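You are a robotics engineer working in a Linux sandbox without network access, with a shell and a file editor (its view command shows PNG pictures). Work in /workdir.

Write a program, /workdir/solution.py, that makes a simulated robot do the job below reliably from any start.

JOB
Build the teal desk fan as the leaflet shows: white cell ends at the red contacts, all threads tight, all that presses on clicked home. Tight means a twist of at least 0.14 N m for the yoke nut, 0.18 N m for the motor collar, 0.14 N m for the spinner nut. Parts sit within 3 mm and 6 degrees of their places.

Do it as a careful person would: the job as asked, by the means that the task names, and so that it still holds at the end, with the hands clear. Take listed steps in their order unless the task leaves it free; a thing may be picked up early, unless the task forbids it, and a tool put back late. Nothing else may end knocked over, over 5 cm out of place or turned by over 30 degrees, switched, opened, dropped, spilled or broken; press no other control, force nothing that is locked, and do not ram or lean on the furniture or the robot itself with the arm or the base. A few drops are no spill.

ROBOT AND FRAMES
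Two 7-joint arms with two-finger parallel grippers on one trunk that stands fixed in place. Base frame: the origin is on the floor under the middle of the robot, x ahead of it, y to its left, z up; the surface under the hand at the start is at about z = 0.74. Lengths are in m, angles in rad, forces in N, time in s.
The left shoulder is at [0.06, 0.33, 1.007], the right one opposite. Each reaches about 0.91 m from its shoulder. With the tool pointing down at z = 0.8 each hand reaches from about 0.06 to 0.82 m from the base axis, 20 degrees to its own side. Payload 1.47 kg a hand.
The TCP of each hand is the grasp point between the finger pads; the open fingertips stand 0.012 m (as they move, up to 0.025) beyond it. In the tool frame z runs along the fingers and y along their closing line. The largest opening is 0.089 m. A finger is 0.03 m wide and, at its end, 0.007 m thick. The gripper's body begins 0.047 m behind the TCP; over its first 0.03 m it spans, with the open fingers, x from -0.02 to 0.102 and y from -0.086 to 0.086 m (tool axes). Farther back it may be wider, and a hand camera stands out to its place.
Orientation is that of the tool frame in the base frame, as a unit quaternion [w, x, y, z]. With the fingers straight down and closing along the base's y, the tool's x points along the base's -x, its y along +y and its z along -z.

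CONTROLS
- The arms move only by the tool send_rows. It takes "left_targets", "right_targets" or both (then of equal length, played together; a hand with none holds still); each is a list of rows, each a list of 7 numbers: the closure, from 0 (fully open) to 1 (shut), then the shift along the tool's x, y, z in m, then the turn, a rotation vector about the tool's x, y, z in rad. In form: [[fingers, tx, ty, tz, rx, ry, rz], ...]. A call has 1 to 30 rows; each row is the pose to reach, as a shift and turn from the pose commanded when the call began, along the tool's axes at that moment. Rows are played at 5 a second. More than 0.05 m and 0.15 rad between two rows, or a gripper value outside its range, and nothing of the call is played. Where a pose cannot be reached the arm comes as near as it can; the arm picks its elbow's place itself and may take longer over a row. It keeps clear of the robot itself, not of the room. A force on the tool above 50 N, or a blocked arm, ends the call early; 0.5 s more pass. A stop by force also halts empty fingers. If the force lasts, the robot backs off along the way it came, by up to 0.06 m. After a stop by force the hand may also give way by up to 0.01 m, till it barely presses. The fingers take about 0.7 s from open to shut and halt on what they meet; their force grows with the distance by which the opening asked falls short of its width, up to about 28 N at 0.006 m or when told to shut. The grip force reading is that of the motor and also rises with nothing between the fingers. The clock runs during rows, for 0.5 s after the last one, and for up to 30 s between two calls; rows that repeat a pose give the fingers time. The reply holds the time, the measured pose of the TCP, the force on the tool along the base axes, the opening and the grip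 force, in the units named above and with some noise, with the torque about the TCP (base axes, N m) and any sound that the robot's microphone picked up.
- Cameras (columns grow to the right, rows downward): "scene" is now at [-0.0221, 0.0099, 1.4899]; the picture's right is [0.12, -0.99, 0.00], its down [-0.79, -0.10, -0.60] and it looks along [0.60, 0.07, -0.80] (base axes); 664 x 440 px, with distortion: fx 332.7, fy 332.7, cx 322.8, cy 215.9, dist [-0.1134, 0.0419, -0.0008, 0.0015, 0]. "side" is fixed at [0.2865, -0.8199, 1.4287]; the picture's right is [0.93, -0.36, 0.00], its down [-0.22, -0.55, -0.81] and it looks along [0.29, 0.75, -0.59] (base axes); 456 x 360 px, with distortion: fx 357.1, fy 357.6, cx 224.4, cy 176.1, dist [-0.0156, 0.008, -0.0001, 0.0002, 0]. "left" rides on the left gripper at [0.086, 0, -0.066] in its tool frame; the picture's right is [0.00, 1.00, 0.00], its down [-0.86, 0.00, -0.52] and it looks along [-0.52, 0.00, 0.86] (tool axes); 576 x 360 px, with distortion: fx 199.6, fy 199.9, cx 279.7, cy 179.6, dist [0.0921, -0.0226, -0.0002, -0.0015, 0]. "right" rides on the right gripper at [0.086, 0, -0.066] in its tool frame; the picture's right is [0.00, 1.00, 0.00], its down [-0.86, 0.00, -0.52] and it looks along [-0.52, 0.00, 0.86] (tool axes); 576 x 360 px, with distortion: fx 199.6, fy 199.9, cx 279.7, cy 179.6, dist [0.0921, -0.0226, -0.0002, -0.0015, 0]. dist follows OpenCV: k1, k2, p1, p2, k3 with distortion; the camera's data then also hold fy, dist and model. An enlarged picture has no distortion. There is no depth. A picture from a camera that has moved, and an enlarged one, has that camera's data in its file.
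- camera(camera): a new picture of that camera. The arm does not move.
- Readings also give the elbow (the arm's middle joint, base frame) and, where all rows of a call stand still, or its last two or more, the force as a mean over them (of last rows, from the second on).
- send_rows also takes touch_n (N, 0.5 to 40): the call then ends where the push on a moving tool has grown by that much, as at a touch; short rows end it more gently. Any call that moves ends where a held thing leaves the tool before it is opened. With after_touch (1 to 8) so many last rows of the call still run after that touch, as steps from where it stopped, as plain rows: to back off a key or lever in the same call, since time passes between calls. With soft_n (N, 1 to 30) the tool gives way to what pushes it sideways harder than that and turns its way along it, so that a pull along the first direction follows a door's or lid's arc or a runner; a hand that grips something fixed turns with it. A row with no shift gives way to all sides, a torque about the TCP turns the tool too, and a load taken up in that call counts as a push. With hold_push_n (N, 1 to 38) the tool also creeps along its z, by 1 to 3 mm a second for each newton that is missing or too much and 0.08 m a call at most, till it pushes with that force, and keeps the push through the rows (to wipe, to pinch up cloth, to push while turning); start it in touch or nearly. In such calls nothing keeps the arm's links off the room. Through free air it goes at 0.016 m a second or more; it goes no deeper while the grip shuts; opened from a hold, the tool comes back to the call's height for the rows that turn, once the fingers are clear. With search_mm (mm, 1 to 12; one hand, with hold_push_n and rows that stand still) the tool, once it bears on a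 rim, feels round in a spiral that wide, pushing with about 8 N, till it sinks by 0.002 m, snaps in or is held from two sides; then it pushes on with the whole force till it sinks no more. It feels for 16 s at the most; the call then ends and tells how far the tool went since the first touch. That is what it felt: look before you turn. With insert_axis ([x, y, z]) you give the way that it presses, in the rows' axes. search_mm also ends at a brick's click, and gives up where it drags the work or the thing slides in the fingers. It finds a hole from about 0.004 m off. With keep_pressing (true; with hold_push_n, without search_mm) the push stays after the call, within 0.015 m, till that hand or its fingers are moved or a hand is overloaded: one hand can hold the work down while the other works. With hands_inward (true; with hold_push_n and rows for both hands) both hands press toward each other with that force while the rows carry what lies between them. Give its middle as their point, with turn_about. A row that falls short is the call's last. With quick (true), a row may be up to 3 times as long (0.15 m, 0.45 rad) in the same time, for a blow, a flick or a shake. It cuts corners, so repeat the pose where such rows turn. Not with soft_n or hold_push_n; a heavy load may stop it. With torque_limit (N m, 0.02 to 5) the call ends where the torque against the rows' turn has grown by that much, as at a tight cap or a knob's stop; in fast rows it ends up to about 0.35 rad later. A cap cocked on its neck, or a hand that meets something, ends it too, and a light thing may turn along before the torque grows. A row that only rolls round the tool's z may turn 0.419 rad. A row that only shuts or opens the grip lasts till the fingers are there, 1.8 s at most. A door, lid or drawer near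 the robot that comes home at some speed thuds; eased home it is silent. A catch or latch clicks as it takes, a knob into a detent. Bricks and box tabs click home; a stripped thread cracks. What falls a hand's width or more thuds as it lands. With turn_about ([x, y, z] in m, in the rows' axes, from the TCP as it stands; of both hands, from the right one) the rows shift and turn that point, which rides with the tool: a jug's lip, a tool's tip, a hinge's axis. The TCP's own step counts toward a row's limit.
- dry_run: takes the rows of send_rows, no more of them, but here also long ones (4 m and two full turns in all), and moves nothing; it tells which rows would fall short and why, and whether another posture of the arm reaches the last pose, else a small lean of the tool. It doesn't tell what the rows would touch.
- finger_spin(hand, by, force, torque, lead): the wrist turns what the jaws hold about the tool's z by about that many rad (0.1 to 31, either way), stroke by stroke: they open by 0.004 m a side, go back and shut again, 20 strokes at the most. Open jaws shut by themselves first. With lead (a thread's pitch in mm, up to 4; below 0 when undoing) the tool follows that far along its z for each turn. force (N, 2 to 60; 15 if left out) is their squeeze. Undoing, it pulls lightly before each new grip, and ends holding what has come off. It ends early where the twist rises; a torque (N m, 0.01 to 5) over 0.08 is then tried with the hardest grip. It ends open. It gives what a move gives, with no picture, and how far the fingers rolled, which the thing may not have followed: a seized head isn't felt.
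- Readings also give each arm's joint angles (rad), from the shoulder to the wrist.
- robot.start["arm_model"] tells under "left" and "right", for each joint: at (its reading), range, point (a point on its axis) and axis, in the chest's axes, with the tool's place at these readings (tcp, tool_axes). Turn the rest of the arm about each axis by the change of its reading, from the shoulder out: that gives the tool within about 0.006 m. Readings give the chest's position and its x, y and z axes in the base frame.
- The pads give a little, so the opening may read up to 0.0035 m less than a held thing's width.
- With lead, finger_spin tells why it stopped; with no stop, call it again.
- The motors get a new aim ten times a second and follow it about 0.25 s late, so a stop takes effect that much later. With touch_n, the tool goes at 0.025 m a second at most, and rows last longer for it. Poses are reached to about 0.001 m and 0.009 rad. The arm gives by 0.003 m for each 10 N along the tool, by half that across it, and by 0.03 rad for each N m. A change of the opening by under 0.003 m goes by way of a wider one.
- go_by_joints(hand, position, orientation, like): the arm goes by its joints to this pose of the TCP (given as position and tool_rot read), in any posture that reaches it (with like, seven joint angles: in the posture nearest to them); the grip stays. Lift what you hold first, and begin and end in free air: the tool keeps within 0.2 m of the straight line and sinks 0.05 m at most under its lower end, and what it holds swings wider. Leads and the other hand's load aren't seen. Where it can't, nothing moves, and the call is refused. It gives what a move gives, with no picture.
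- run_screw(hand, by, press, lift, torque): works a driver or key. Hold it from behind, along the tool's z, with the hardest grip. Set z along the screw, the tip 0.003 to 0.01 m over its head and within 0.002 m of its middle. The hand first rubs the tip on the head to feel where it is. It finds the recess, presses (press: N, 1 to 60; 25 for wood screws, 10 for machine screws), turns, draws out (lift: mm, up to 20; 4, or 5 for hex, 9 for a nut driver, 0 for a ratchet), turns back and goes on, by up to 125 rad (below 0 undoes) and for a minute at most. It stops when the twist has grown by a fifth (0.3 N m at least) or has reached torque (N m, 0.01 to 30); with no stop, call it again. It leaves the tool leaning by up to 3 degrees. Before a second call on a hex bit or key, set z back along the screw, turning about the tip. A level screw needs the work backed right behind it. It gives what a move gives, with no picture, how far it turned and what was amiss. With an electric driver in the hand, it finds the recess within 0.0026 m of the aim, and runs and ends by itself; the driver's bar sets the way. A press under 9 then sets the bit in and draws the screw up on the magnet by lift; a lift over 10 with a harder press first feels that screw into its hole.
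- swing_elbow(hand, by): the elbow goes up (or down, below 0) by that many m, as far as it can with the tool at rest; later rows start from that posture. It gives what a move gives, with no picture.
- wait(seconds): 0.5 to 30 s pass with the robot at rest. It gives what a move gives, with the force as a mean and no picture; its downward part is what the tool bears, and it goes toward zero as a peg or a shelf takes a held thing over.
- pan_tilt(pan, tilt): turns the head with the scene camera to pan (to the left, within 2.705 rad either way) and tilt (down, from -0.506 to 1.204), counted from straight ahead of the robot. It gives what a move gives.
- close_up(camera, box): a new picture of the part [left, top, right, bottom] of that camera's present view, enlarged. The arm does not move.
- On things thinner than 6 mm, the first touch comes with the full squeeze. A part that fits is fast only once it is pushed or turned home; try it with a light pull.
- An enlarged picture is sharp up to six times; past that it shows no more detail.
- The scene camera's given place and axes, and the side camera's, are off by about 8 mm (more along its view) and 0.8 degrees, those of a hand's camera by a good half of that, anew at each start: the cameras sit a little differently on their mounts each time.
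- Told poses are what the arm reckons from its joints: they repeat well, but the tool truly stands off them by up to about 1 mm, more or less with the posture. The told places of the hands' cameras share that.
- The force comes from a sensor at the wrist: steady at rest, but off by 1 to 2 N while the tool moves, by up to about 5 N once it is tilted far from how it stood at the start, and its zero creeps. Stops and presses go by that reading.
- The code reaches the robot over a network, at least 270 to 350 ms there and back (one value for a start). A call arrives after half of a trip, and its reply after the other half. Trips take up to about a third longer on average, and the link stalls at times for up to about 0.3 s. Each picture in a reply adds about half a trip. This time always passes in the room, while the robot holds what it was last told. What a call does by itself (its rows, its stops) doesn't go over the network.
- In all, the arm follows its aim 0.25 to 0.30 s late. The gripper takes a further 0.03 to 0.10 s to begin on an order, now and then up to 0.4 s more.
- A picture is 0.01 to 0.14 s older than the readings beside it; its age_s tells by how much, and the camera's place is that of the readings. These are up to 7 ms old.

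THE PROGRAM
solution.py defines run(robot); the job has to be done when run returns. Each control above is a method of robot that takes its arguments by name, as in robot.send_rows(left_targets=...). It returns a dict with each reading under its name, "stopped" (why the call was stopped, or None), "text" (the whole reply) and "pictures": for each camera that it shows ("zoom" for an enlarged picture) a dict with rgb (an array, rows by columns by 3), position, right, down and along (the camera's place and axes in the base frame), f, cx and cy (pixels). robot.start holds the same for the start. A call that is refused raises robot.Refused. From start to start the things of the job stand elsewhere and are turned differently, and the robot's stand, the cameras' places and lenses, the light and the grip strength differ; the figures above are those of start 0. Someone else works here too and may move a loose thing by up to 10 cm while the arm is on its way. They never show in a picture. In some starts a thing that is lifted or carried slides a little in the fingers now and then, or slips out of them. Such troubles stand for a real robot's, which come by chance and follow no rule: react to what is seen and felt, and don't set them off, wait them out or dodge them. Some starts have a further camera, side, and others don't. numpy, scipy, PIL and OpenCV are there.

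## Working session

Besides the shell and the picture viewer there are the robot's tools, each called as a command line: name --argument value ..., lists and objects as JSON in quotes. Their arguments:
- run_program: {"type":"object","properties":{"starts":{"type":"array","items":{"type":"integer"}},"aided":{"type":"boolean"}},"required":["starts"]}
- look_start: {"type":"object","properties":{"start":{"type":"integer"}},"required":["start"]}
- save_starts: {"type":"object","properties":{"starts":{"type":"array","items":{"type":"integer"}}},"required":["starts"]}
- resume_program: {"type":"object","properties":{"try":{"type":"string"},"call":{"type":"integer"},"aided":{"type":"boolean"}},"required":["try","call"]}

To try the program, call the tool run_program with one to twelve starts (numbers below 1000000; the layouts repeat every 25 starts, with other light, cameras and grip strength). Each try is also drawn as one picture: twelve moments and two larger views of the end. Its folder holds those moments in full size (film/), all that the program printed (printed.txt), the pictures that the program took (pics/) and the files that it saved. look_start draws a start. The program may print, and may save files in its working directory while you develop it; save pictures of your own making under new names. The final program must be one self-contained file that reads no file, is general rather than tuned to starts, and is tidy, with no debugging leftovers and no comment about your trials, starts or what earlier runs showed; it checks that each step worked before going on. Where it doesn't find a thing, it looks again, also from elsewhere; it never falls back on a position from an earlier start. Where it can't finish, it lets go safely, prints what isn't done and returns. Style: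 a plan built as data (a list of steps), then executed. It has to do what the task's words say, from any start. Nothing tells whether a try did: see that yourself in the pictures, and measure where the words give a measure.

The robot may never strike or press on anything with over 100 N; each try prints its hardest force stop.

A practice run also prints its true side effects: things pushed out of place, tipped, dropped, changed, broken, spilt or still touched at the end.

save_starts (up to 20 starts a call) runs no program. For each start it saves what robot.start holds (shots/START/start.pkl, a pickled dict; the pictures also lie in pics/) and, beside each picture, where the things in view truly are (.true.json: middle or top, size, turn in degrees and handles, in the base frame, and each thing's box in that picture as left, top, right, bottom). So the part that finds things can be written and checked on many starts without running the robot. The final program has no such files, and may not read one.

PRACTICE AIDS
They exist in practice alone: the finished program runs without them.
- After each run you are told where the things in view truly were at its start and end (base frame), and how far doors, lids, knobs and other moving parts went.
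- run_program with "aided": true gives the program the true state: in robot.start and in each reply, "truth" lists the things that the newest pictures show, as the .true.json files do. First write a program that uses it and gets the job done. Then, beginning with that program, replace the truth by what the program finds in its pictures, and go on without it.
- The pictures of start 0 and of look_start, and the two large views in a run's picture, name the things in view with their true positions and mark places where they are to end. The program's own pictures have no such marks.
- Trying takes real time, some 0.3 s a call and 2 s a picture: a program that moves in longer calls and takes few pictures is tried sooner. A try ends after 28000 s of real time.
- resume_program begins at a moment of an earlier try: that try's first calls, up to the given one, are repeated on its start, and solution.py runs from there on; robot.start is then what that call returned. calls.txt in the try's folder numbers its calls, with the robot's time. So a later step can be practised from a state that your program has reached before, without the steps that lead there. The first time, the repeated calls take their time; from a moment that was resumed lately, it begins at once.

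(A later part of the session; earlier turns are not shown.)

```bash
cd /workdir; cat src/builder.py
```

```text
# --------------------------------------------------------------------------
# Building the fan
# --------------------------------------------------------------------------

SEATED = 3 * MM
SQUARE = math.radians(1.0)
MISSES = [flat_mm(1.3 * x, 1.3 * y) for x, y in ((0, 0), (-1, 0), (1, 0), (-2, 0), (0, 1), (0, -1), (2, 0))]


@dataclass(frozen=True)
class Thread:
    """A nut first bears start above its place and is down after about so many turns; the hand turns by stroke."""
    start: float = 0.0
    turns: float = 0.0
    stroke: float = 0.0
    torque: float = 0.0


@dataclass(frozen=True, eq=False)
class Step:
    """What is done with which part, the part that it goes on, and its place there.

    It first meets its host entry above that place. From view (back, up) the hand's camera sees both.
    It is pressed with up to force; to let go, each finger opens by spare. The camera keeps to the given sides.
    """
    title: str
    action: str
    shape: Shape = None
    host: str = None
    place: np.ndarray = None
    entry: float = 0.0
    view: tuple = (0.0, 0.03)
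    force: float = 4.0
    click: bool = False
    spare: float = 4 * MM
    thread: Thread = Thread()
    sides: tuple = None


class Builder(Handler):
    def __init__(self, robot):
        super().__init__(robot)
        self.done, self.balked = set(), []

    def carry_out(self, step):
        """Tries a step, afresh after any trouble; tells whether it is done."""
        for _ in range(10):
            try:
                if self.done:
                    self.recover(step)
                getattr(self, step.action)(step)
            except Exception as trouble:
                print(f"{step.title}: {trouble}")
                trace("TROUBLE", trouble, "" if isinstance(trouble, Trouble) else traceback.format_exc()[-900:])
            if step in self.done:
                return True
        return False

    def recover(self, step):
        """Frees the hands, finds what is lost, and takes what has fallen onto other things off them."""
        for arm in self.arms:
            if arm.held:
                self.set_down(arm, self.resting_place(arm))
            self.open_up(arm)
        self.park_both()
        cones, ready = self.eyes.changes(), any(arm.calibrated for arm in self.arms)
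        for part in self.world.parts.values():
            needed = part.shape is step.shape
            if part.pose is None and part.searches < ready + 3 * needed:
                part.cones += cones * (part.searches == 0)
                self.find(part)
                part.searches += 1
            if part.pose is None and needed:
                raise Trouble(f"the {part.name} is nowhere to be seen")
        for part in self.world.loose():
            if part.fallen:
                self.fetch(part)

    def clear_hands(self):
        """Puts down what a hand holds, and takes the hands away."""
        for arm in self.arms:
            for _ in range(3):
                try:
                    if arm.held:
                        self.set_down(arm, self.resting_place(arm))
                    self.park(arm)
                    break
                except Exception as trouble:
                    print(f"clearing the {arm.side} hand: {trouble}")

    # Getting ready

    def survey(self, step):
        self.world.bench = flat(0.62, 0, TABLE_Z)
        for arm in self.arms:
            self.check(arm, arm.swing(arm.rest))
        self.eyes.find_bench()
        self.eyes.survey()
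        self.done.add(step)

    def in_the_way(self, base, T):
        box = np.array([[BASE.corners.min(0), BASE.corners.max(0)]])
        return [part for part, gap in self.world.gaps(T, box, [base]).items() if gap + part.doubt < 0.022]

    def choose_site(self, base):
        """A place for the base that both arms reach, away from the bench's edge and with little on it."""
        def cost(T):
            edge = apply(inv(self.world.bench), T[:3, 3])[0] - BENCH.corners[:, 0].min()
            things = sum(100 if part.shape is RACK else 1 for part in self.in_the_way(base, T))
            things += sum(100 * (norm(place - T[:3, 3]) < 0.06) for place in self.world.taken)
            return things + 25 * max(0, 0.19 - edge) + 60 * norm((T[:3, 3] - (0.41, 0, TABLE_Z)) * (1, 1.3, 1)) ** 2

        return min((flat(*place, -math.pi / 2) for place in grid((0.41, 0, TABLE_Z), 0.12, 0.015)), key=cost)

    def set_up(self, step):
        """Stands the base where both hands can work on it."""
        base = self.world.parts["base"]
        first, second = sorted(self.arms, key=lambda arm: norm(arm.shoulder - base.middle))
        if not first.calibrated:
            self.calibrate(first, base)
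        if norm(base.pose[:3, 3] - self.site) > 0.02 or abs(yaw_of(base.pose) + math.pi / 2) > 0.1:
            T = self.choose_site(base)
            self.site = T[:3, 3]
            trace("site", self.site, [part.name for part in self.in_the_way(base, T)])
            if not second.calibrated and second.sign * base.middle[1] > -0.1:
                self.calibrate(second, base)
            for part in self.in_the_way(base, T):
                self.fetch(part)
            self.set_down(self.bring(step, T), T)
        for arm in self.arms:
            if not arm.calibrated:
                self.calibrate(arm, base)
        base.fitted = True
        self.done.add(step)

    # Bringing a part

    def placings(self, arm, step, hold, width, T):
        """Costs and poses like T at which a hand can put a part so held, cheapest first."""
        found, alike = [], [part for part in self.world.loose() if part.shape is step.shape]
        for like in likenesses(step.shape, T):
            tool = like @ inv(hold)
            if step.sides and min(abs(wrap(yaw_of(inv(T) @ tool) - math.radians(side))) for side in step.sides) > 0.14:
                continue
            joints = arm.solve(tool)
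            if joints is not None:
                room = self.world.room(arm, tool, min(OPEN, width + 4 * MM), alike)
                if min(distance + (thing.doubt if thing else FAR) for thing, distance in room.items()) > -0.5 * MM:
                    found.append((0.1 * joints[6] ** 2 + 0.3 * abs(yaw_of(tool)), like))
        return sorted(found, key=lambda item: item[0])

    def fitting_grasps(self, parts, step, T):
        """Grasps with an upright hand after which the part can be put at T."""
        costs = {}
        upright = [part for part in parts if not toppled(part.pose)]
        for grasp in self.reachable(upright, functools.partial(named_grasps, grips=FITTING_GRIPS[step.shape])):
            arm, key = grasp.arm, (grasp.arm, grasp.hold.tobytes())
            if key not in costs:
                costs[key] = [cost for cost, _ in self.placings(arm, step, grasp.hold, grasp.width, T)]
            if costs[key]:
                parked = norm(arm.pose[:3, 3] - arm.rest[:3, 3]) < 0.02
                grasp.cost += costs[key][0] + 0.5 * parked + 3 * self.balked.count((step, arm))
                yield grasp

    def bring(self, step, T):
        """Picks up the step's part so that it can be put at T, after fetching it or standing it up if need be."""
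        for _ in range(7):
            parts = [part for part in self.world.loose() if part.shape is step.shape]
            arm = self.pick(lambda: self.fitting_grasps(parts, step, T))
            if arm:
                return arm
            part = min(parts, key=lambda part: toppled(part.pose) + min(norm(part.middle - arm.shoulder) for arm in self.arms))
            if not (toppled(part.pose) and self.stand_up(part)):
                self.fetch(part)
        raise Trouble(f"the {step.title} cannot be taken up")

    # Putting a part in

    def sight_up(self, arm, step):
        """Looks at the part in the hand and at its place; gives the part's pose at that place."""
        part, host = arm.held, self.world.parts[step.host]
        placings = self.placings(arm, step, arm.hold, arm.width, host.pose @ step.place)
        if not placings:
            raise Trouble(f"the {part.name} is not held so that it can be put in")
        like = placings[0][1]
        place = inv(host.pose) @ like
        self.travel(arm, like @ inv(arm.hold) @ pose((-step.view[0], 0, -step.entry - step.view[1])))
        self.feel(arm)
        picture = arm.photo(bounds(host.shape, host.pose, 10 * MM))
        picture.screen(part.shape, arm.pose @ arm.hold)
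        sight = self.eyes.locate(host, picture)
        if sight.agreement < AGREED - 0.1:
            self.set_down(arm, self.resting_place(arm))
            self.park(arm)
            self.eyes.find_fan()
            raise Trouble(f"the {host.name} is not where it was")
        self.world.move_fan(host, sight.pose)
        return host.pose @ place

    def offers(self, step):
        """Lowers the step's part onto its place; each further time it is lifted and aimed a little differently."""
        arm, tried = self.bring(step, self.world.parts[step.host].pose @ step.place), []
        for _ in MISSES:
            T = self.sight_up(arm, step) @ flat(yaw=step.thread.stroke / 2)
            goal = max((T @ inv(arm.hold) @ miss for miss in MISSES),
                       key=lambda aim: min([0.9 * MM] + [norm((aim - other)[:3, 3]) for other in tried]))
            tried.append(goal)
            above = raised(goal, step.entry + 0.6 * step.view[1])
            self.check(arm, arm.follow(above, raised(goal, step.entry + 4 * MM)))
            arm.tare()
            heights = [step.thread.start + k * MM for k in (5.7, 4.2, 3.2, 2.2)]
            reply = arm.follow(*(raised(goal, h) for h in heights if h < step.entry + 4 * MM), touch_n=3, step=2 * MM)
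            trace("lower", (arm.pose - goal)[:3, 3] * 1000, arm.force, arm.sounds, reply["stopped"])
            self.check_hold(arm, reply)
            yield arm, T, goal
            trace("NOT HOME", (arm.pose - goal)[2, 3] * 1000, arm.sounds)
            self.check(arm, arm.follow(raised(arm.aim, (above - arm.aim)[2, 3])))
        self.balked.append((step, arm))
        arm.held.unsure = True
        raise Trouble(f"the {arm.held.name} does not go home")

    def press(self, arm, goal, force, click=False):
        """Presses down little by little, up to a force or a click; gives the height above the goal."""
        for _ in range(60):
            height = (arm.pose - goal)[2, 3]
            if arm.push > force or height < -SEATED or click and arm.clicked and height < SEATED:
                break
            self.check(arm, arm.follow(raised(arm.aim, -0.7 * MM - 0.1 * MM * max(0, arm.push))))
            trace("press", (arm.aim - goal)[2, 3] * 1000, (arm.pose - goal)[:3, 3] * 1000, arm.force, arm.sounds)
        trace("height", height * 1000)
        return height

    def holds_fast(self, arm):
        """Tries with a light pull whether the part has caught."""
        here = arm.eased
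        arm.follow(*[raised(here, 2.5 * MM)] * 3)
        fast = arm.push < -2.2
        trace("pull", arm.push, (arm.pose - here)[2, 3] * 1000, arm.sounds)
        arm.follow(here)
        return fast

    def finish(self, arm, step, T):
        """Lets go of the part at T and looks that it has stayed there."""
        part = arm.held
        arm.follow(arm.eased)
        part.fitted = True
        self.done.add(step)
        self.let_go(arm, T, step.spare)
        sight = self.eyes.locate(part, arm.photo(bounds(part.shape, T, 15 * MM)))
        trace("after", part.name, twist(inv(self.world.parts[step.host].pose) @ sight.pose) * 1000, arm.sounds)
        if sight.agreement > AGREED and norm((sight.pose - T)[:3, 3]) < 5 * MM:
            part.pose = sight.pose
        elif sight.agreement < AGREED - 0.25:
            self.done.remove(step)
            part.lose()
            raise Trouble(f"the {part.name} has not stayed in its place")

    def put_in(self, step):
        """Lays a part into its place, and presses it until it clicks if it is one that does."""
        for arm, T, goal in self.offers(step):
            height = self.press(arm, goal, step.force, step.click)
            if height < SEATED and (arm.clicked or self.holds_fast(arm) if step.click else height > -SEATED):
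                return self.finish(arm, step, T)

    # Threads

    def stroke(self, arm, T, angle):
        """Turns the nut in the hand about the axis of T; tells how far it went before the twist rose."""
        start = arm.aim
        on_axis = norm((T - start)[:2, 3]) < 0.1 * MM and tilt_of(start @ DOWN) < 1e-4
        turns = [angle] if on_axis else np.linspace(0, angle, int(angle / 0.13) + 2)[1:]
        reply = arm.follow(*(turned_about(T, -turn, start) for turn in turns), torque_limit=0.09)
        trace("stroke", angle, (arm.pose @ arm.hold - T)[:3, 3] * 1000, arm.force, arm.twist, arm.gap * 1000, arm.sounds, reply["stopped"])
        self.check_hold(arm, reply)
        return yaw_of(inv(start) @ arm.pose) if reply["stopped"] else angle

    def grip_anew(self, arm, grip):
        """Opens the fingers, turns the hand back to the pose grip, and bears lightly on the nut again."""
        back = grip @ flat(yaw=yaw_of(inv(grip) @ arm.aim))
        self.check_hold(arm, arm.follow(arm.eased, arm.width + 8 * MM, back, grip, 0.0, raised(grip, -1.2 * MM)))

    def tighten(self, arm, stroke, torque):
        """Turns on slowly until the twist reaches the torque; tells whether it does so within the stroke."""
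        for _ in range(int(stroke / 0.84)):
            if arm.twist > torque - 0.02:
                return True
            on = raised(arm.aim, -1.5 * MM * (arm.push < 5)) @ flat(yaw=0.84)
            reply = arm.follow(on, roll=0.035, torque_limit=torque - arm.twist)
            trace("tighten", torque, yaw_of(inv(on) @ arm.pose) + 0.84, arm.push, arm.twist, arm.gap * 1000, arm.sounds, reply["stopped"])
            if "torque" in str(reply["stopped"]):
                return True
            self.check(arm, reply)
        return False

    def run_down(self, arm, thread, T):
        """Turns a nut stroke by stroke, and gently where it is due to be down; tells whether it is tight.

        It aims well over the torque asked for, and less far over it if the fingers slip on the nut.
        """
        grip = tool_down(*T[:2, 3], arm.pose[2, 3], heading_of(arm.aim))
        left, margin = thread.turns * 2 * math.pi - 0.5, 0.065
        while left > -(thread.turns + 1) * math.pi:
            height, angle = arm.pose[2, 3], min(left, thread.stroke) if left > 0 else thread.stroke
            turned = self.stroke(arm, T, angle)
            left -= max(turned, 0.1)
            grip = raised(grip, arm.pose[2, 3] - height)
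            self.grip_anew(arm, grip)
            if turned < angle or -0.11 < left <= 0:
                if self.tighten(arm, thread.stroke, thread.torque + margin):
                    return True
                left, margin = left - thread.stroke, max(0.035, margin - 0.015)
                self.grip_anew(arm, grip)
        return False

    def screw_on(self, step):
        """Sets a nut on its thread, runs it down and tightens it."""
        for arm, T, goal in self.offers(step):
            if self.press(arm, goal, 3) < step.thread.start + SEATED:
                if self.run_down(arm, step.thread, T):
                    return self.finish(arm, step, T)
                if self.holds_fast(arm):
                    print(f"Not done: the {step.title} is on its thread but does not get tight.")
                    return self.finish(arm, step, T)

    def yoke_askew(self, clips):
        """How far the yoke is turned on the shell, as the scene camera shows it by its clips."""
        shell, axis = self.world.parts["shell"], self.world.parts["yoke"].pose
        self.park_both()
        picture = self.eyes.scene.photo(np.vstack([bounds(part.shape, part.pose, 0.02) for part in self.world.fan()]))
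        starts = (turned_about(axis, turn, shell.pose) for turn in np.arange(-0.75, 0.2, 0.15))
        seen = max((self.eyes.locate(shell, picture, T) for T in starts), key=lambda sight: sight.agreement)
        if seen.agreement < AGREED - 0.1:
            return 0.0
        self.world.move_fan(shell, turned_about(axis, yaw_of(inv(shell.pose) @ seen.pose), shell.pose))
        first, second = (self.eyes.locate(clip, picture, seen.pose @ inv(shell.pose) @ clip.pose) for clip in clips)
        x, y = (inv(seen.pose) @ (first.pose - second.pose))[:2, 3]
        return wrap(math.atan2(y, x), math.pi) if min(first.agreement, second.agreement) > AGREED - 0.1 else 0.0

    def square_up(self, step):
        """Tightening turns the yoke in its play. The fingers, shutting round a clip, bring it back."""
        yoke, clips = self.world.parts["yoke"].pose, [part for part in self.world.fan() if part.shape is CLIP]
        for _ in range(3):
            askew = self.yoke_askew(clips)
            trace("askew", math.degrees(askew))
            if abs(askew) < SQUARE:
                break
            grasps = self.reachable(clips, functools.partial(named_grasps, grips=FITTING_GRIPS[CLIP]))
            outer = [grasp for grasp in grasps if norm((grasp.tool - yoke)[:2, 3]) > norm((grasp.part.pose - yoke)[:2, 3])]
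            grasp = min(outer, key=lambda grasp: grasp.cost)
            arm, clip, gap = grasp.arm, grasp.part, grasp.width + 18 * MM
            self.travel(arm, grasp.lookout)
            sight = self.eyes.locate(clip, arm.photo(bounds(CLIP, clip.pose, 0.02)))
            if sight.agreement < AGREED:
                raise Trouble(f"the {clip.name} is not where it was")
            square = turned_about(yoke, -askew, sight.pose)
            tool, clip.pose = square @ inv(clip.pose) @ grasp.tool, square
            self.check(arm, arm.follow(gap, backed(tool, grasp.depth + 8 * MM)))
            if not arm.follow(tool, touch_n=5)["stopped"]:
                arm.follow(grasp.width - 3 * MM, tool, tool)
                trace("squared", arm.gap * 1000, arm.force, arm.sounds)
            self.check(arm, arm.follow(gap, backed(tool, grasp.depth + 0.025)))
        self.done.add(step)


# --------------------------------------------------------------------------
# The plan, in the leaflet's order
# --------------------------------------------------------------------------

PLAN = [
    Step("survey of the bench", "survey"),
    Step("base", "set_up", BASE),
    *(Step("weight", "put_in", WEIGHT, "base", flat_mm(51.8 * k, 14, 4), 8 * MM, spare=1.7 * MM) for k in BOTH),
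    *(Step("cell", "put_in", CELL, "base", flat_mm(0, y, 7.6), 14 * MM, force=22, click=True, spare=1.7 * MM)
      for y in CELL_ROWS),
    Step("dial board", "put_in", BOARD, "base", flat_mm(0, -42, 8), 6 * MM, force=14, click=True),
    Step("shell", "put_in", SHELL, "base", flat_mm(0, 0, 7), 37 * MM, (0.09, 0.03), force=14, click=True),
    *(Step("knob", "put_in", KNOB, "shell", flat_mm(22 * k, -42, 28), 13 * MM, force=6, click=True) for k in BOTH),
    Step("yoke", "put_in", YOKE, "shell", flat_mm(0, 14, 27.3), 24 * MM),
    Step("yoke nut", "screw_on", NUT, "shell", flat_mm(0, 14, 32.9), 18 * MM, sides=(90, 270),
         thread=Thread(start=8 * MM, turns=6, stroke=1.7, torque=0.14)),
    Step("drum", "put_in", DRUM, "yoke", flat_mm(0, 0, 65.8), 47 * MM, (0.05, 0.02)),
    *(Step("clip", "put_in", CLIP, "yoke", flat_mm(76 * k, 0, 105.5), 9 * MM, force=10, click=True) for k in BOTH),
    Step("motor", "put_in", MOTOR, "drum", flat_mm(0, 0, 3.5), 18 * MM, (0.0, 0.04)),
    Step("motor collar", "screw_on", COLLAR, "motor", flat_mm(0, 0, 9.8), 46 * MM, (0.02, 0.02),
         thread=Thread(start=6.5 * MM, turns=3, stroke=2.8, torque=0.18)),
    Step("impeller", "put_in", IMPELLER, "motor", flat_mm(0, 0, 27.5), 29 * MM, (0.06, 0.03)),
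    Step("spinner nut", "screw_on", SPINNER, "motor", flat_mm(0, 0, 46.5), 10 * MM,
         thread=Thread(start=5.5 * MM, turns=6, stroke=2.8, torque=0.14)),
    Step("yoke square on the shell", "square_up"),
    Step("grille", "put_in", GRILLE, "drum", flat_mm(0, 0, 47.5), 18 * MM, (0.07, 0.03), force=14, click=True),
    Step("cap", "put_in", CAP, "grille", flat_mm(0, 0, 26.2), 7 * MM, force=10, click=True),
]


def run(robot):
    builder = Builder(robot)
    for step in PLAN:
        if not builder.carry_out(step):
            break
    builder.clear_hands()
    missing = [step.title for step in PLAN if step not in builder.done]
    print("Not done: " + ", ".join(missing) + "." if missing else "All steps are done.")
```

```bash
cd /workdir; cat src/grips.py src/world.py
```

```text
# --------------------------------------------------------------------------
# Ways to take hold of the parts
# --------------------------------------------------------------------------

@dataclass(frozen=True)
class Grip:
    """The fingers close on width round the place at, their tips as low as tip (mm, in the part's frame).

    turns are the sides (degrees) on which the hand's camera may be.
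    """
    width: float
    tip: float
    turns: tuple = (0,)
    at: tuple = (0, 0)
    cost: float = 0.0

    def tool(self, turn, lean=0.0):
        """The tool's pose in the part's frame."""
        heel = 11.5 * np.clip(lean / 0.6, -1, 1)
        height = self.tip + (15.5 - abs(heel)) * abs(math.sin(lean))
        tips = tool_down(self.at[0] * MM, self.at[1] * MM, height * MM, math.radians(turn), lean)
        return tips @ pose((heel * MM, 0, -fingertip(self.width * MM)))


EVERY_SIDE = tuple(range(0, 360, 15))

FITTING_GRIPS = {
    BASE: [Grip(73.3, 12.5, (90, 270), (0, -4))],
    WEIGHT: [Grip(64, 10.5, (0,)), Grip(12, 12, (90,), cost=0.5)],
    CELL: [Grip(18.4, 3.5, (0, 180))],
    BOARD: [Grip(49.7, 15, (90,)), Grip(21.2, 7, (0,), cost=1.0)],
    SHELL: [Grip(8, 33.5, EVERY_SIDE, (0, 14))],
    KNOB: [Grip(20, 3)],
    YOKE: [Grip(8, 68, (90, 270), (76, 0))],
    NUT: [Grip(30, 5)],
    DRUM: [Grip(38, 7, (90,)), Grip(38, 7, (60, 75, 105, 120), cost=0.5), Grip(38, 7, (0, 30, 150), cost=1.0)],
    CLIP: [Grip(31, 4, (0, 180), (6, 0))],
    MOTOR: [Grip(22, 17.5, (90,))],
    COLLAR: [Grip(46.3, 4)],
    IMPELLER: [Grip(26, 12.7, (0, 18, 36, 54))],
    SPINNER: [Grip(22.4, 2.5)],
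    GRILLE: [Grip(42.2, 25)],
    CAP: [Grip(38, 6.5)],
}

FETCHING_GRIPS = {
    **FITTING_GRIPS,
    WEIGHT: [Grip(12, 3, (90,)), Grip(64, 3, (0,), cost=0.3)],
    CELL: [Grip(18.4, tip, (0, 180), (x, 0), abs(x) / 20 + tip / 5) for x in (0, -12, 12, -24, 24) for tip in (3.5, 6.5)],
    BOARD: [Grip(49.7, 12, (90,)), Grip(21.2, 3, (0,)), Grip(5.9, 20, EVERY_SIDE[::2], (22, 0), 2.0)],
    YOKE: [Grip(8, 55, (90, 270), (76, 0)), Grip(26, 55, (0, 180), (76, 0), cost=0.3)],
    DRUM: [Grip(38, 6, EVERY_SIDE[:12])],
    CLIP: [Grip(12.8, 2.5, (90,)), Grip(31, 2.5, (0,))],
    MOTOR: [Grip(22, 4, (90,)), Grip(28, 4, (0, 15, 30, 150, 165)), Grip(5.9, 38, EVERY_SIDE[:12:2], cost=2.0)],
    CAP: [Grip(38, 2.5)],
}

LEANS = np.radians((-33, -24, -14, 0, 15, 26, 33, 38, 42, 46, 53))
SKEWS = (-45, -38, -30, -22, -15, -7, 0, 7, 15, 22, 30, 38, 45)
RIGHTING_LEANS = np.radians((-33, 57))
HELD_BY_A_ROUND = (BOARD, SHELL, DRUM, IMPELLER)
HANDLES = {YOKE: (1, 2), BOARD: (0, 1, 4, 5), MOTOR: (0, 2), COLLAR: (1,)}


@dataclass
class Grasp:
    """hold is the part's pose in the tool's frame. The fingers may meet it up to slack sooner than at width."""
    arm: Arm
    part: Part
    tool: np.ndarray
    hold: np.ndarray
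    width: float
    cost: float
    slack: float = 0.0
    gap: float = OPEN
    near: bool = False

    @property
    def depth(self):
        """How far the hand must draw back for its fingertips to be clear of the part."""
        return fingertip(self.width) - apply(self.hold, self.part.shape.corners)[:, 2].min()

    def resembles(self, other):
        apart = norm(rotvec(inv(self.tool) @ other.tool)) + 30 * norm((self.tool - other.tool)[:3, 3]) if other.part is self.part else 1
        return other.arm is self.arm and apart < 0.7

    @property
    def lookout(self):
        return backed(self.tool, max(self.depth + 0.035, 0.9 * self.part.shape.radius + 0.01))


def named_grasps(arm, part, grips, leans=(0.0,), skews=(0,)):
    """The grasps that grips stand for. With a skew (degrees) the closing fingers turn the part into line."""
    for grip, lean, skew in itertools.product(grips, leans, skews):
        if abs(skew) > 7 and not 8 < grip.width < 25:
            continue
        slack = 0.7 * MM * abs(skew) if part.shape.period else 0.0
        for turn in grip.turns:
            tool, hold = grip.tool(turn + skew, lean), inv(grip.tool(turn, lean))
            for T in likenesses(part.shape, part.pose):
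                yield Grasp(arm, part, T @ tool, hold, grip.width * MM, grip.cost + max(2 * lean, -4 * lean) + abs(skew) / 10, slack)


def toppled_grasps(arm, part, leans, skews=(0,)):
    """Grasps whose closing line is the axis about which the part has fallen over, or askew to that (degrees)."""
    top, shape = part.pose[:3, 2], part.shape
    if shape.period:
        lines = [line * k for line in part.pose[:3, :2].T for k in BOTH if abs(line[2]) < 0.72]
    elif abs(top[2]) < 0.9:
        lines = [np.cross(top, UP) / norm(top[:2]) * k for k in BOTH]
    else:
        lines = [T[:3, 0] for T in likenesses(shape, part.pose)]
    handles = [shape.solids[k] for k in HANDLES.get(shape, (0,))]
    for solid, line, lean, skew in itertools.product(handles, lines, leans, skews):
        slant = pose(rotvec=(0 if skew else math.asin(line[2]), 0, 0))
        frame = flat(yaw=math.atan2(-line[0], line[1]) + math.radians(skew)) @ slant
        whole = apply(inv(frame) @ part.pose, shape.corners)
        corners = whole if skew else apply(inv(frame) @ part.pose, solid.corners)
        (x, y, z), (_, span, height) = (corners.min(0) + corners.max(0)) / 2, np.ptp(corners, axis=0)
        width = min(span, *np.ptp(solid.corners, axis=0)) if skew else span
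        floor, shallow = whole[:, 2].min(), [(7 - height / 2 / MM, 2.5)] * (part.fallen and bool(shape.period))
        for depth, cost in [(12, 0.0), (3, 1.0)] + shallow:
            grip = Grip(width / MM, max(2.5, (z - floor) / MM - depth))
            tool = frame @ flat(x, y, floor) @ grip.tool(0, lean)
            cost += abs(lean) + abs(line[2]) + 2 * bool(skew) + 2 * (width < 7 * MM)
            if not skew or solid is handles[0]:
                yield Grasp(arm, part, tool, inv(tool) @ part.pose, width, cost, span - width)


def righting_grasps(arm, part):
    """Grasps with which a toppled part can be turned back by a quarter turn."""
    for grasp in toppled_grasps(arm, part, RIGHTING_LEANS) if toppled(part.pose) else ():
        if grasp.tool[:3, 2] @ part.pose[:3, 2] < 0 or part.pose[2, 2] < -0.8:
            yield replace(grasp, cost=grasp.cost + 2 * (lean_of(grasp.tool) < 0))


def fetching_grasps(arm, part, awkward):
    """Grasps by which a part can be moved. The awkward ones are askew, or near an edge of the fingers."""
    grasps = []
    if not toppled(part.pose):
        skews = (0,) if not awkward else SKEWS if part.shape.period else (0, -7, 7)
        grasps += named_grasps(arm, part, FETCHING_GRIPS[part.shape], LEANS, skews)
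    if toppled(part.pose) or awkward and part.fallen and part.shape in TOPPLED:
        grasps += toppled_grasps(arm, part, LEANS, (0, 90, -25, 25, -55, 55) if awkward else (0,))
    shifts = [pose((11 * MM * k, 0, 0)) for k in BOTH if awkward]
    return grasps + [replace(grasp, tool=grasp.tool @ shift, hold=inv(shift) @ grasp.hold, cost=grasp.cost + 1)
                     for grasp in grasps if abs(lean_of(grasp.tool)) < 0.01 for shift in shifts]


# --------------------------------------------------------------------------
# What is where, and how much room the hands have
# --------------------------------------------------------------------------

STOCK = dict(base=BASE, shell=SHELL, drum=DRUM, grille=GRILLE, yoke=YOKE, impeller=IMPELLER,
             cell1=CELL, cell2=CELL, rack=RACK, board=BOARD, collar=COLLAR, motor=MOTOR, spinner=SPINNER,
             nut=NUT, knob1=KNOB, knob2=KNOB, cap=CAP, weight1=WEIGHT, weight2=WEIGHT, clip1=CLIP, clip2=CLIP)
FAR = 0.04


@dataclass(eq=False)
class Part:
    """A thing on the bench. It is aslant if it does not lie on the mat, and unsure if it may lie any way up.

    pixel is where the survey saw it; cones hold what had changed on the bench when it went missing;
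    mistaken are places at which it seemed to lie, but no hand could take it.
    """
    name: str
    shape: Shape
    pose: np.ndarray = None
    doubt: float = 0.0
    fitted: bool = False
    pixel: np.ndarray = None
    last_seen: np.ndarray = None
    aslant: bool = False
    fallen: bool = False
    unsure: bool = False
    searches: int = 0
    cones: tuple = ()
    mistaken: tuple = ()

    def lose(self, near=None):
        self.last_seen = self.middle if near is None else near
        self.pose = self.pixel = None
        self.fitted = self.aslant = self.fallen = self.unsure = False
        self.searches = 0

    @property
    def middle(self):
        return apply(self.pose, self.shape.middle)


def bounds(shape, T, margin=0.0):
    """The corners of a box round a shape."""
    low, high = shape.corners.min(0) - margin, shape.corners.max(0) + margin
    return apply(T, list(itertools.product(*zip(low, high))))


class World:
    def __init__(self):
        self.parts = {name: Part(name, shape) for name, shape in STOCK.items()}
        self.leaflet = Part("leaflet", LEAFLET, doubt=0.015)
        self.bench, self.taken = None, []

    def standing(self, but=()):
        """Everything whose place is known."""
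        return [part for part in (self.leaflet, *self.parts.values()) if part.pose is not None and part not in but]

    def loose(self):
        return [part for part in self.standing() if not part.fitted and part.shape not in (LEAFLET, RACK)]

    def seen_from_afar(self):
        return [part for part in self.standing() if part.pixel is not None]

    def fan(self):
        return [part for part in self.standing() if part.fitted]

    def move_fan(self, part, T):
        """Notes that the fan stands so that this part of it is at T."""
        change = T @ inv(part.pose)
        for other in self.fan():
            other.pose = change @ other.pose

    def on_rack(self, T):
        """Whether a cell at T overlaps the rack."""
        rack = self.parts["rack"].pose
        axis = apply(T, [(x * MM, 0, 0) for x in (-22, 0, 22)])
        return rack is not None and np.all(np.abs(apply(inv(rack), axis)[:, :2]) < RACK.corners.max(0)[:2], 1).any()

    def kit(self, part):
        """A part, and what may be as close to the fingers as it is: for a cell, the rack and what lies in that."""
        if part.shape is not CELL:
            return {part}
        return {part, self.parts["rack"], *(other for other in self.loose() if other.shape is CELL and other.aslant)}

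    def places(self, step):
        """A grid over the part of the bench on which things may lie."""
        xy = np.mgrid[-0.39:0.37:step, -0.58:0.58:step].reshape(2, -1).T
        return apply(self.bench, np.c_[xy, np.zeros(len(xy))])

    def nooks(self, shape, floor, step):
        """Places over a grid on the bench for the middle of a part that rests on or against other things."""
        cloud = np.vstack([apply(thing.pose, thing.shape.cloud) for thing in self.standing([self.leaflet])])
        places = np.vstack([floor + UP * rise for rise in np.arange(5 * MM, cloud[:, 2].max() + shape.radius - TABLE_Z, step)])
        return places[np.isfinite(cKDTree(cloud).query(places, distance_upper_bound=shape.radius)[0])]

    def possible(self, shape, T):
        """Whether a shape at T keeps fairly clear of the bench and of the known things."""
        for thing in self.standing():
            if norm(thing.middle - apply(T, shape.middle)) < thing.shape.radius + shape.radius:
                there = inv(thing.pose) @ T
                if max(thing.shape.holds(apply(there, shape.core)).mean(), shape.holds(apply(inv(there), thing.shape.core)).mean()) > 0.25:
                    return False
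        return lowest(shape, T) > TABLE_Z - shape.radius / 7

    def gaps(self, T, boxes, but=(), mirrored=False):
        """How far boxes (in the frame T) are from each thing that is near."""
        back, near = inv(T), {}
        parts = self.standing(but)
        fold = (lambda points: np.c_[points[:, 0], np.abs(points[:, 1]), points[:, 2]]) if mirrored else np.asarray
        rough = box_distance(boxes, fold(apply(back, [part.middle for part in parts])))
        for part, distance in zip(parts, rough):
            if distance < part.shape.radius + FAR:
                near[part] = box_distance(boxes, fold(apply(back @ part.pose, part.shape.cloud))).min() - part.doubt
        return near

    def room(self, arm, T, gap, but=(), load=None, joints=None):
        """The room round a hand at T, with its arm and what it carries, by thing; None stands for the furniture."""
        near = self.gaps(T, hand_boxes(round(gap, 3)), but, mirrored=True)
        joints = arm.solve(T) if joints is None else joints
        if joints is None:
            return {None: -1.0}
        _, elbow, wrist = arm.links(joints)
        limb, outline = np.linspace(elbow, wrist, 6), hand_corners(T, gap)
        walls = [(BENCH.corners.max(0)[:2] - apply(inv(self.bench), points)[:, :2]).min() - thick
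                 for points, thick in ((outline, 0.0), (limb, 0.065))]
        near[None] = min(*walls, limb[:, 2].min() - TABLE_Z - 0.07, outline[:, 2].min() - TABLE_Z + 2 * MM)
        for part in self.standing(but):
            if np.linalg.norm(limb - part.middle, axis=1).min() < part.shape.radius + 0.1:
                cloud = apply(part.pose, part.shape.cloud[::3])
                near[part] = min(near.get(part, FAR), np.linalg.norm(cloud - limb[:, None], axis=2).min() - 0.065)
        if load is not None:
            shape, hold = load
            box = np.array([[shape.corners.min(0), shape.corners.max(0)]])
            for part, distance in self.gaps(T @ hold, box, but).items():
                near[part] = min(near.get(part, FAR), distance)
            near[None] = min(near[None], bounds(shape, T @ hold)[:, 2].min() - TABLE_Z)
        return near

    def least_room(self, *arguments, **options):
        return min(FAR, *self.room(*arguments, **options).values())

    def free_floor(self, places, but=()):
        """For each place on the bench, how far the nearest thing or edge is."""
        free = (BENCH.corners.max(0)[:2] - np.abs(apply(inv(self.bench), places)[:, :2])).min(1)
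        for part in self.standing(but):
            tree = cKDTree(apply(part.pose, part.shape.cloud)[:, :2])
            free = np.minimum(free, tree.query(places[:, :2])[0] - part.doubt)
        for place in self.taken:
            free = np.minimum(free, np.linalg.norm(places - place, axis=1) - 0.05)
        return free
```

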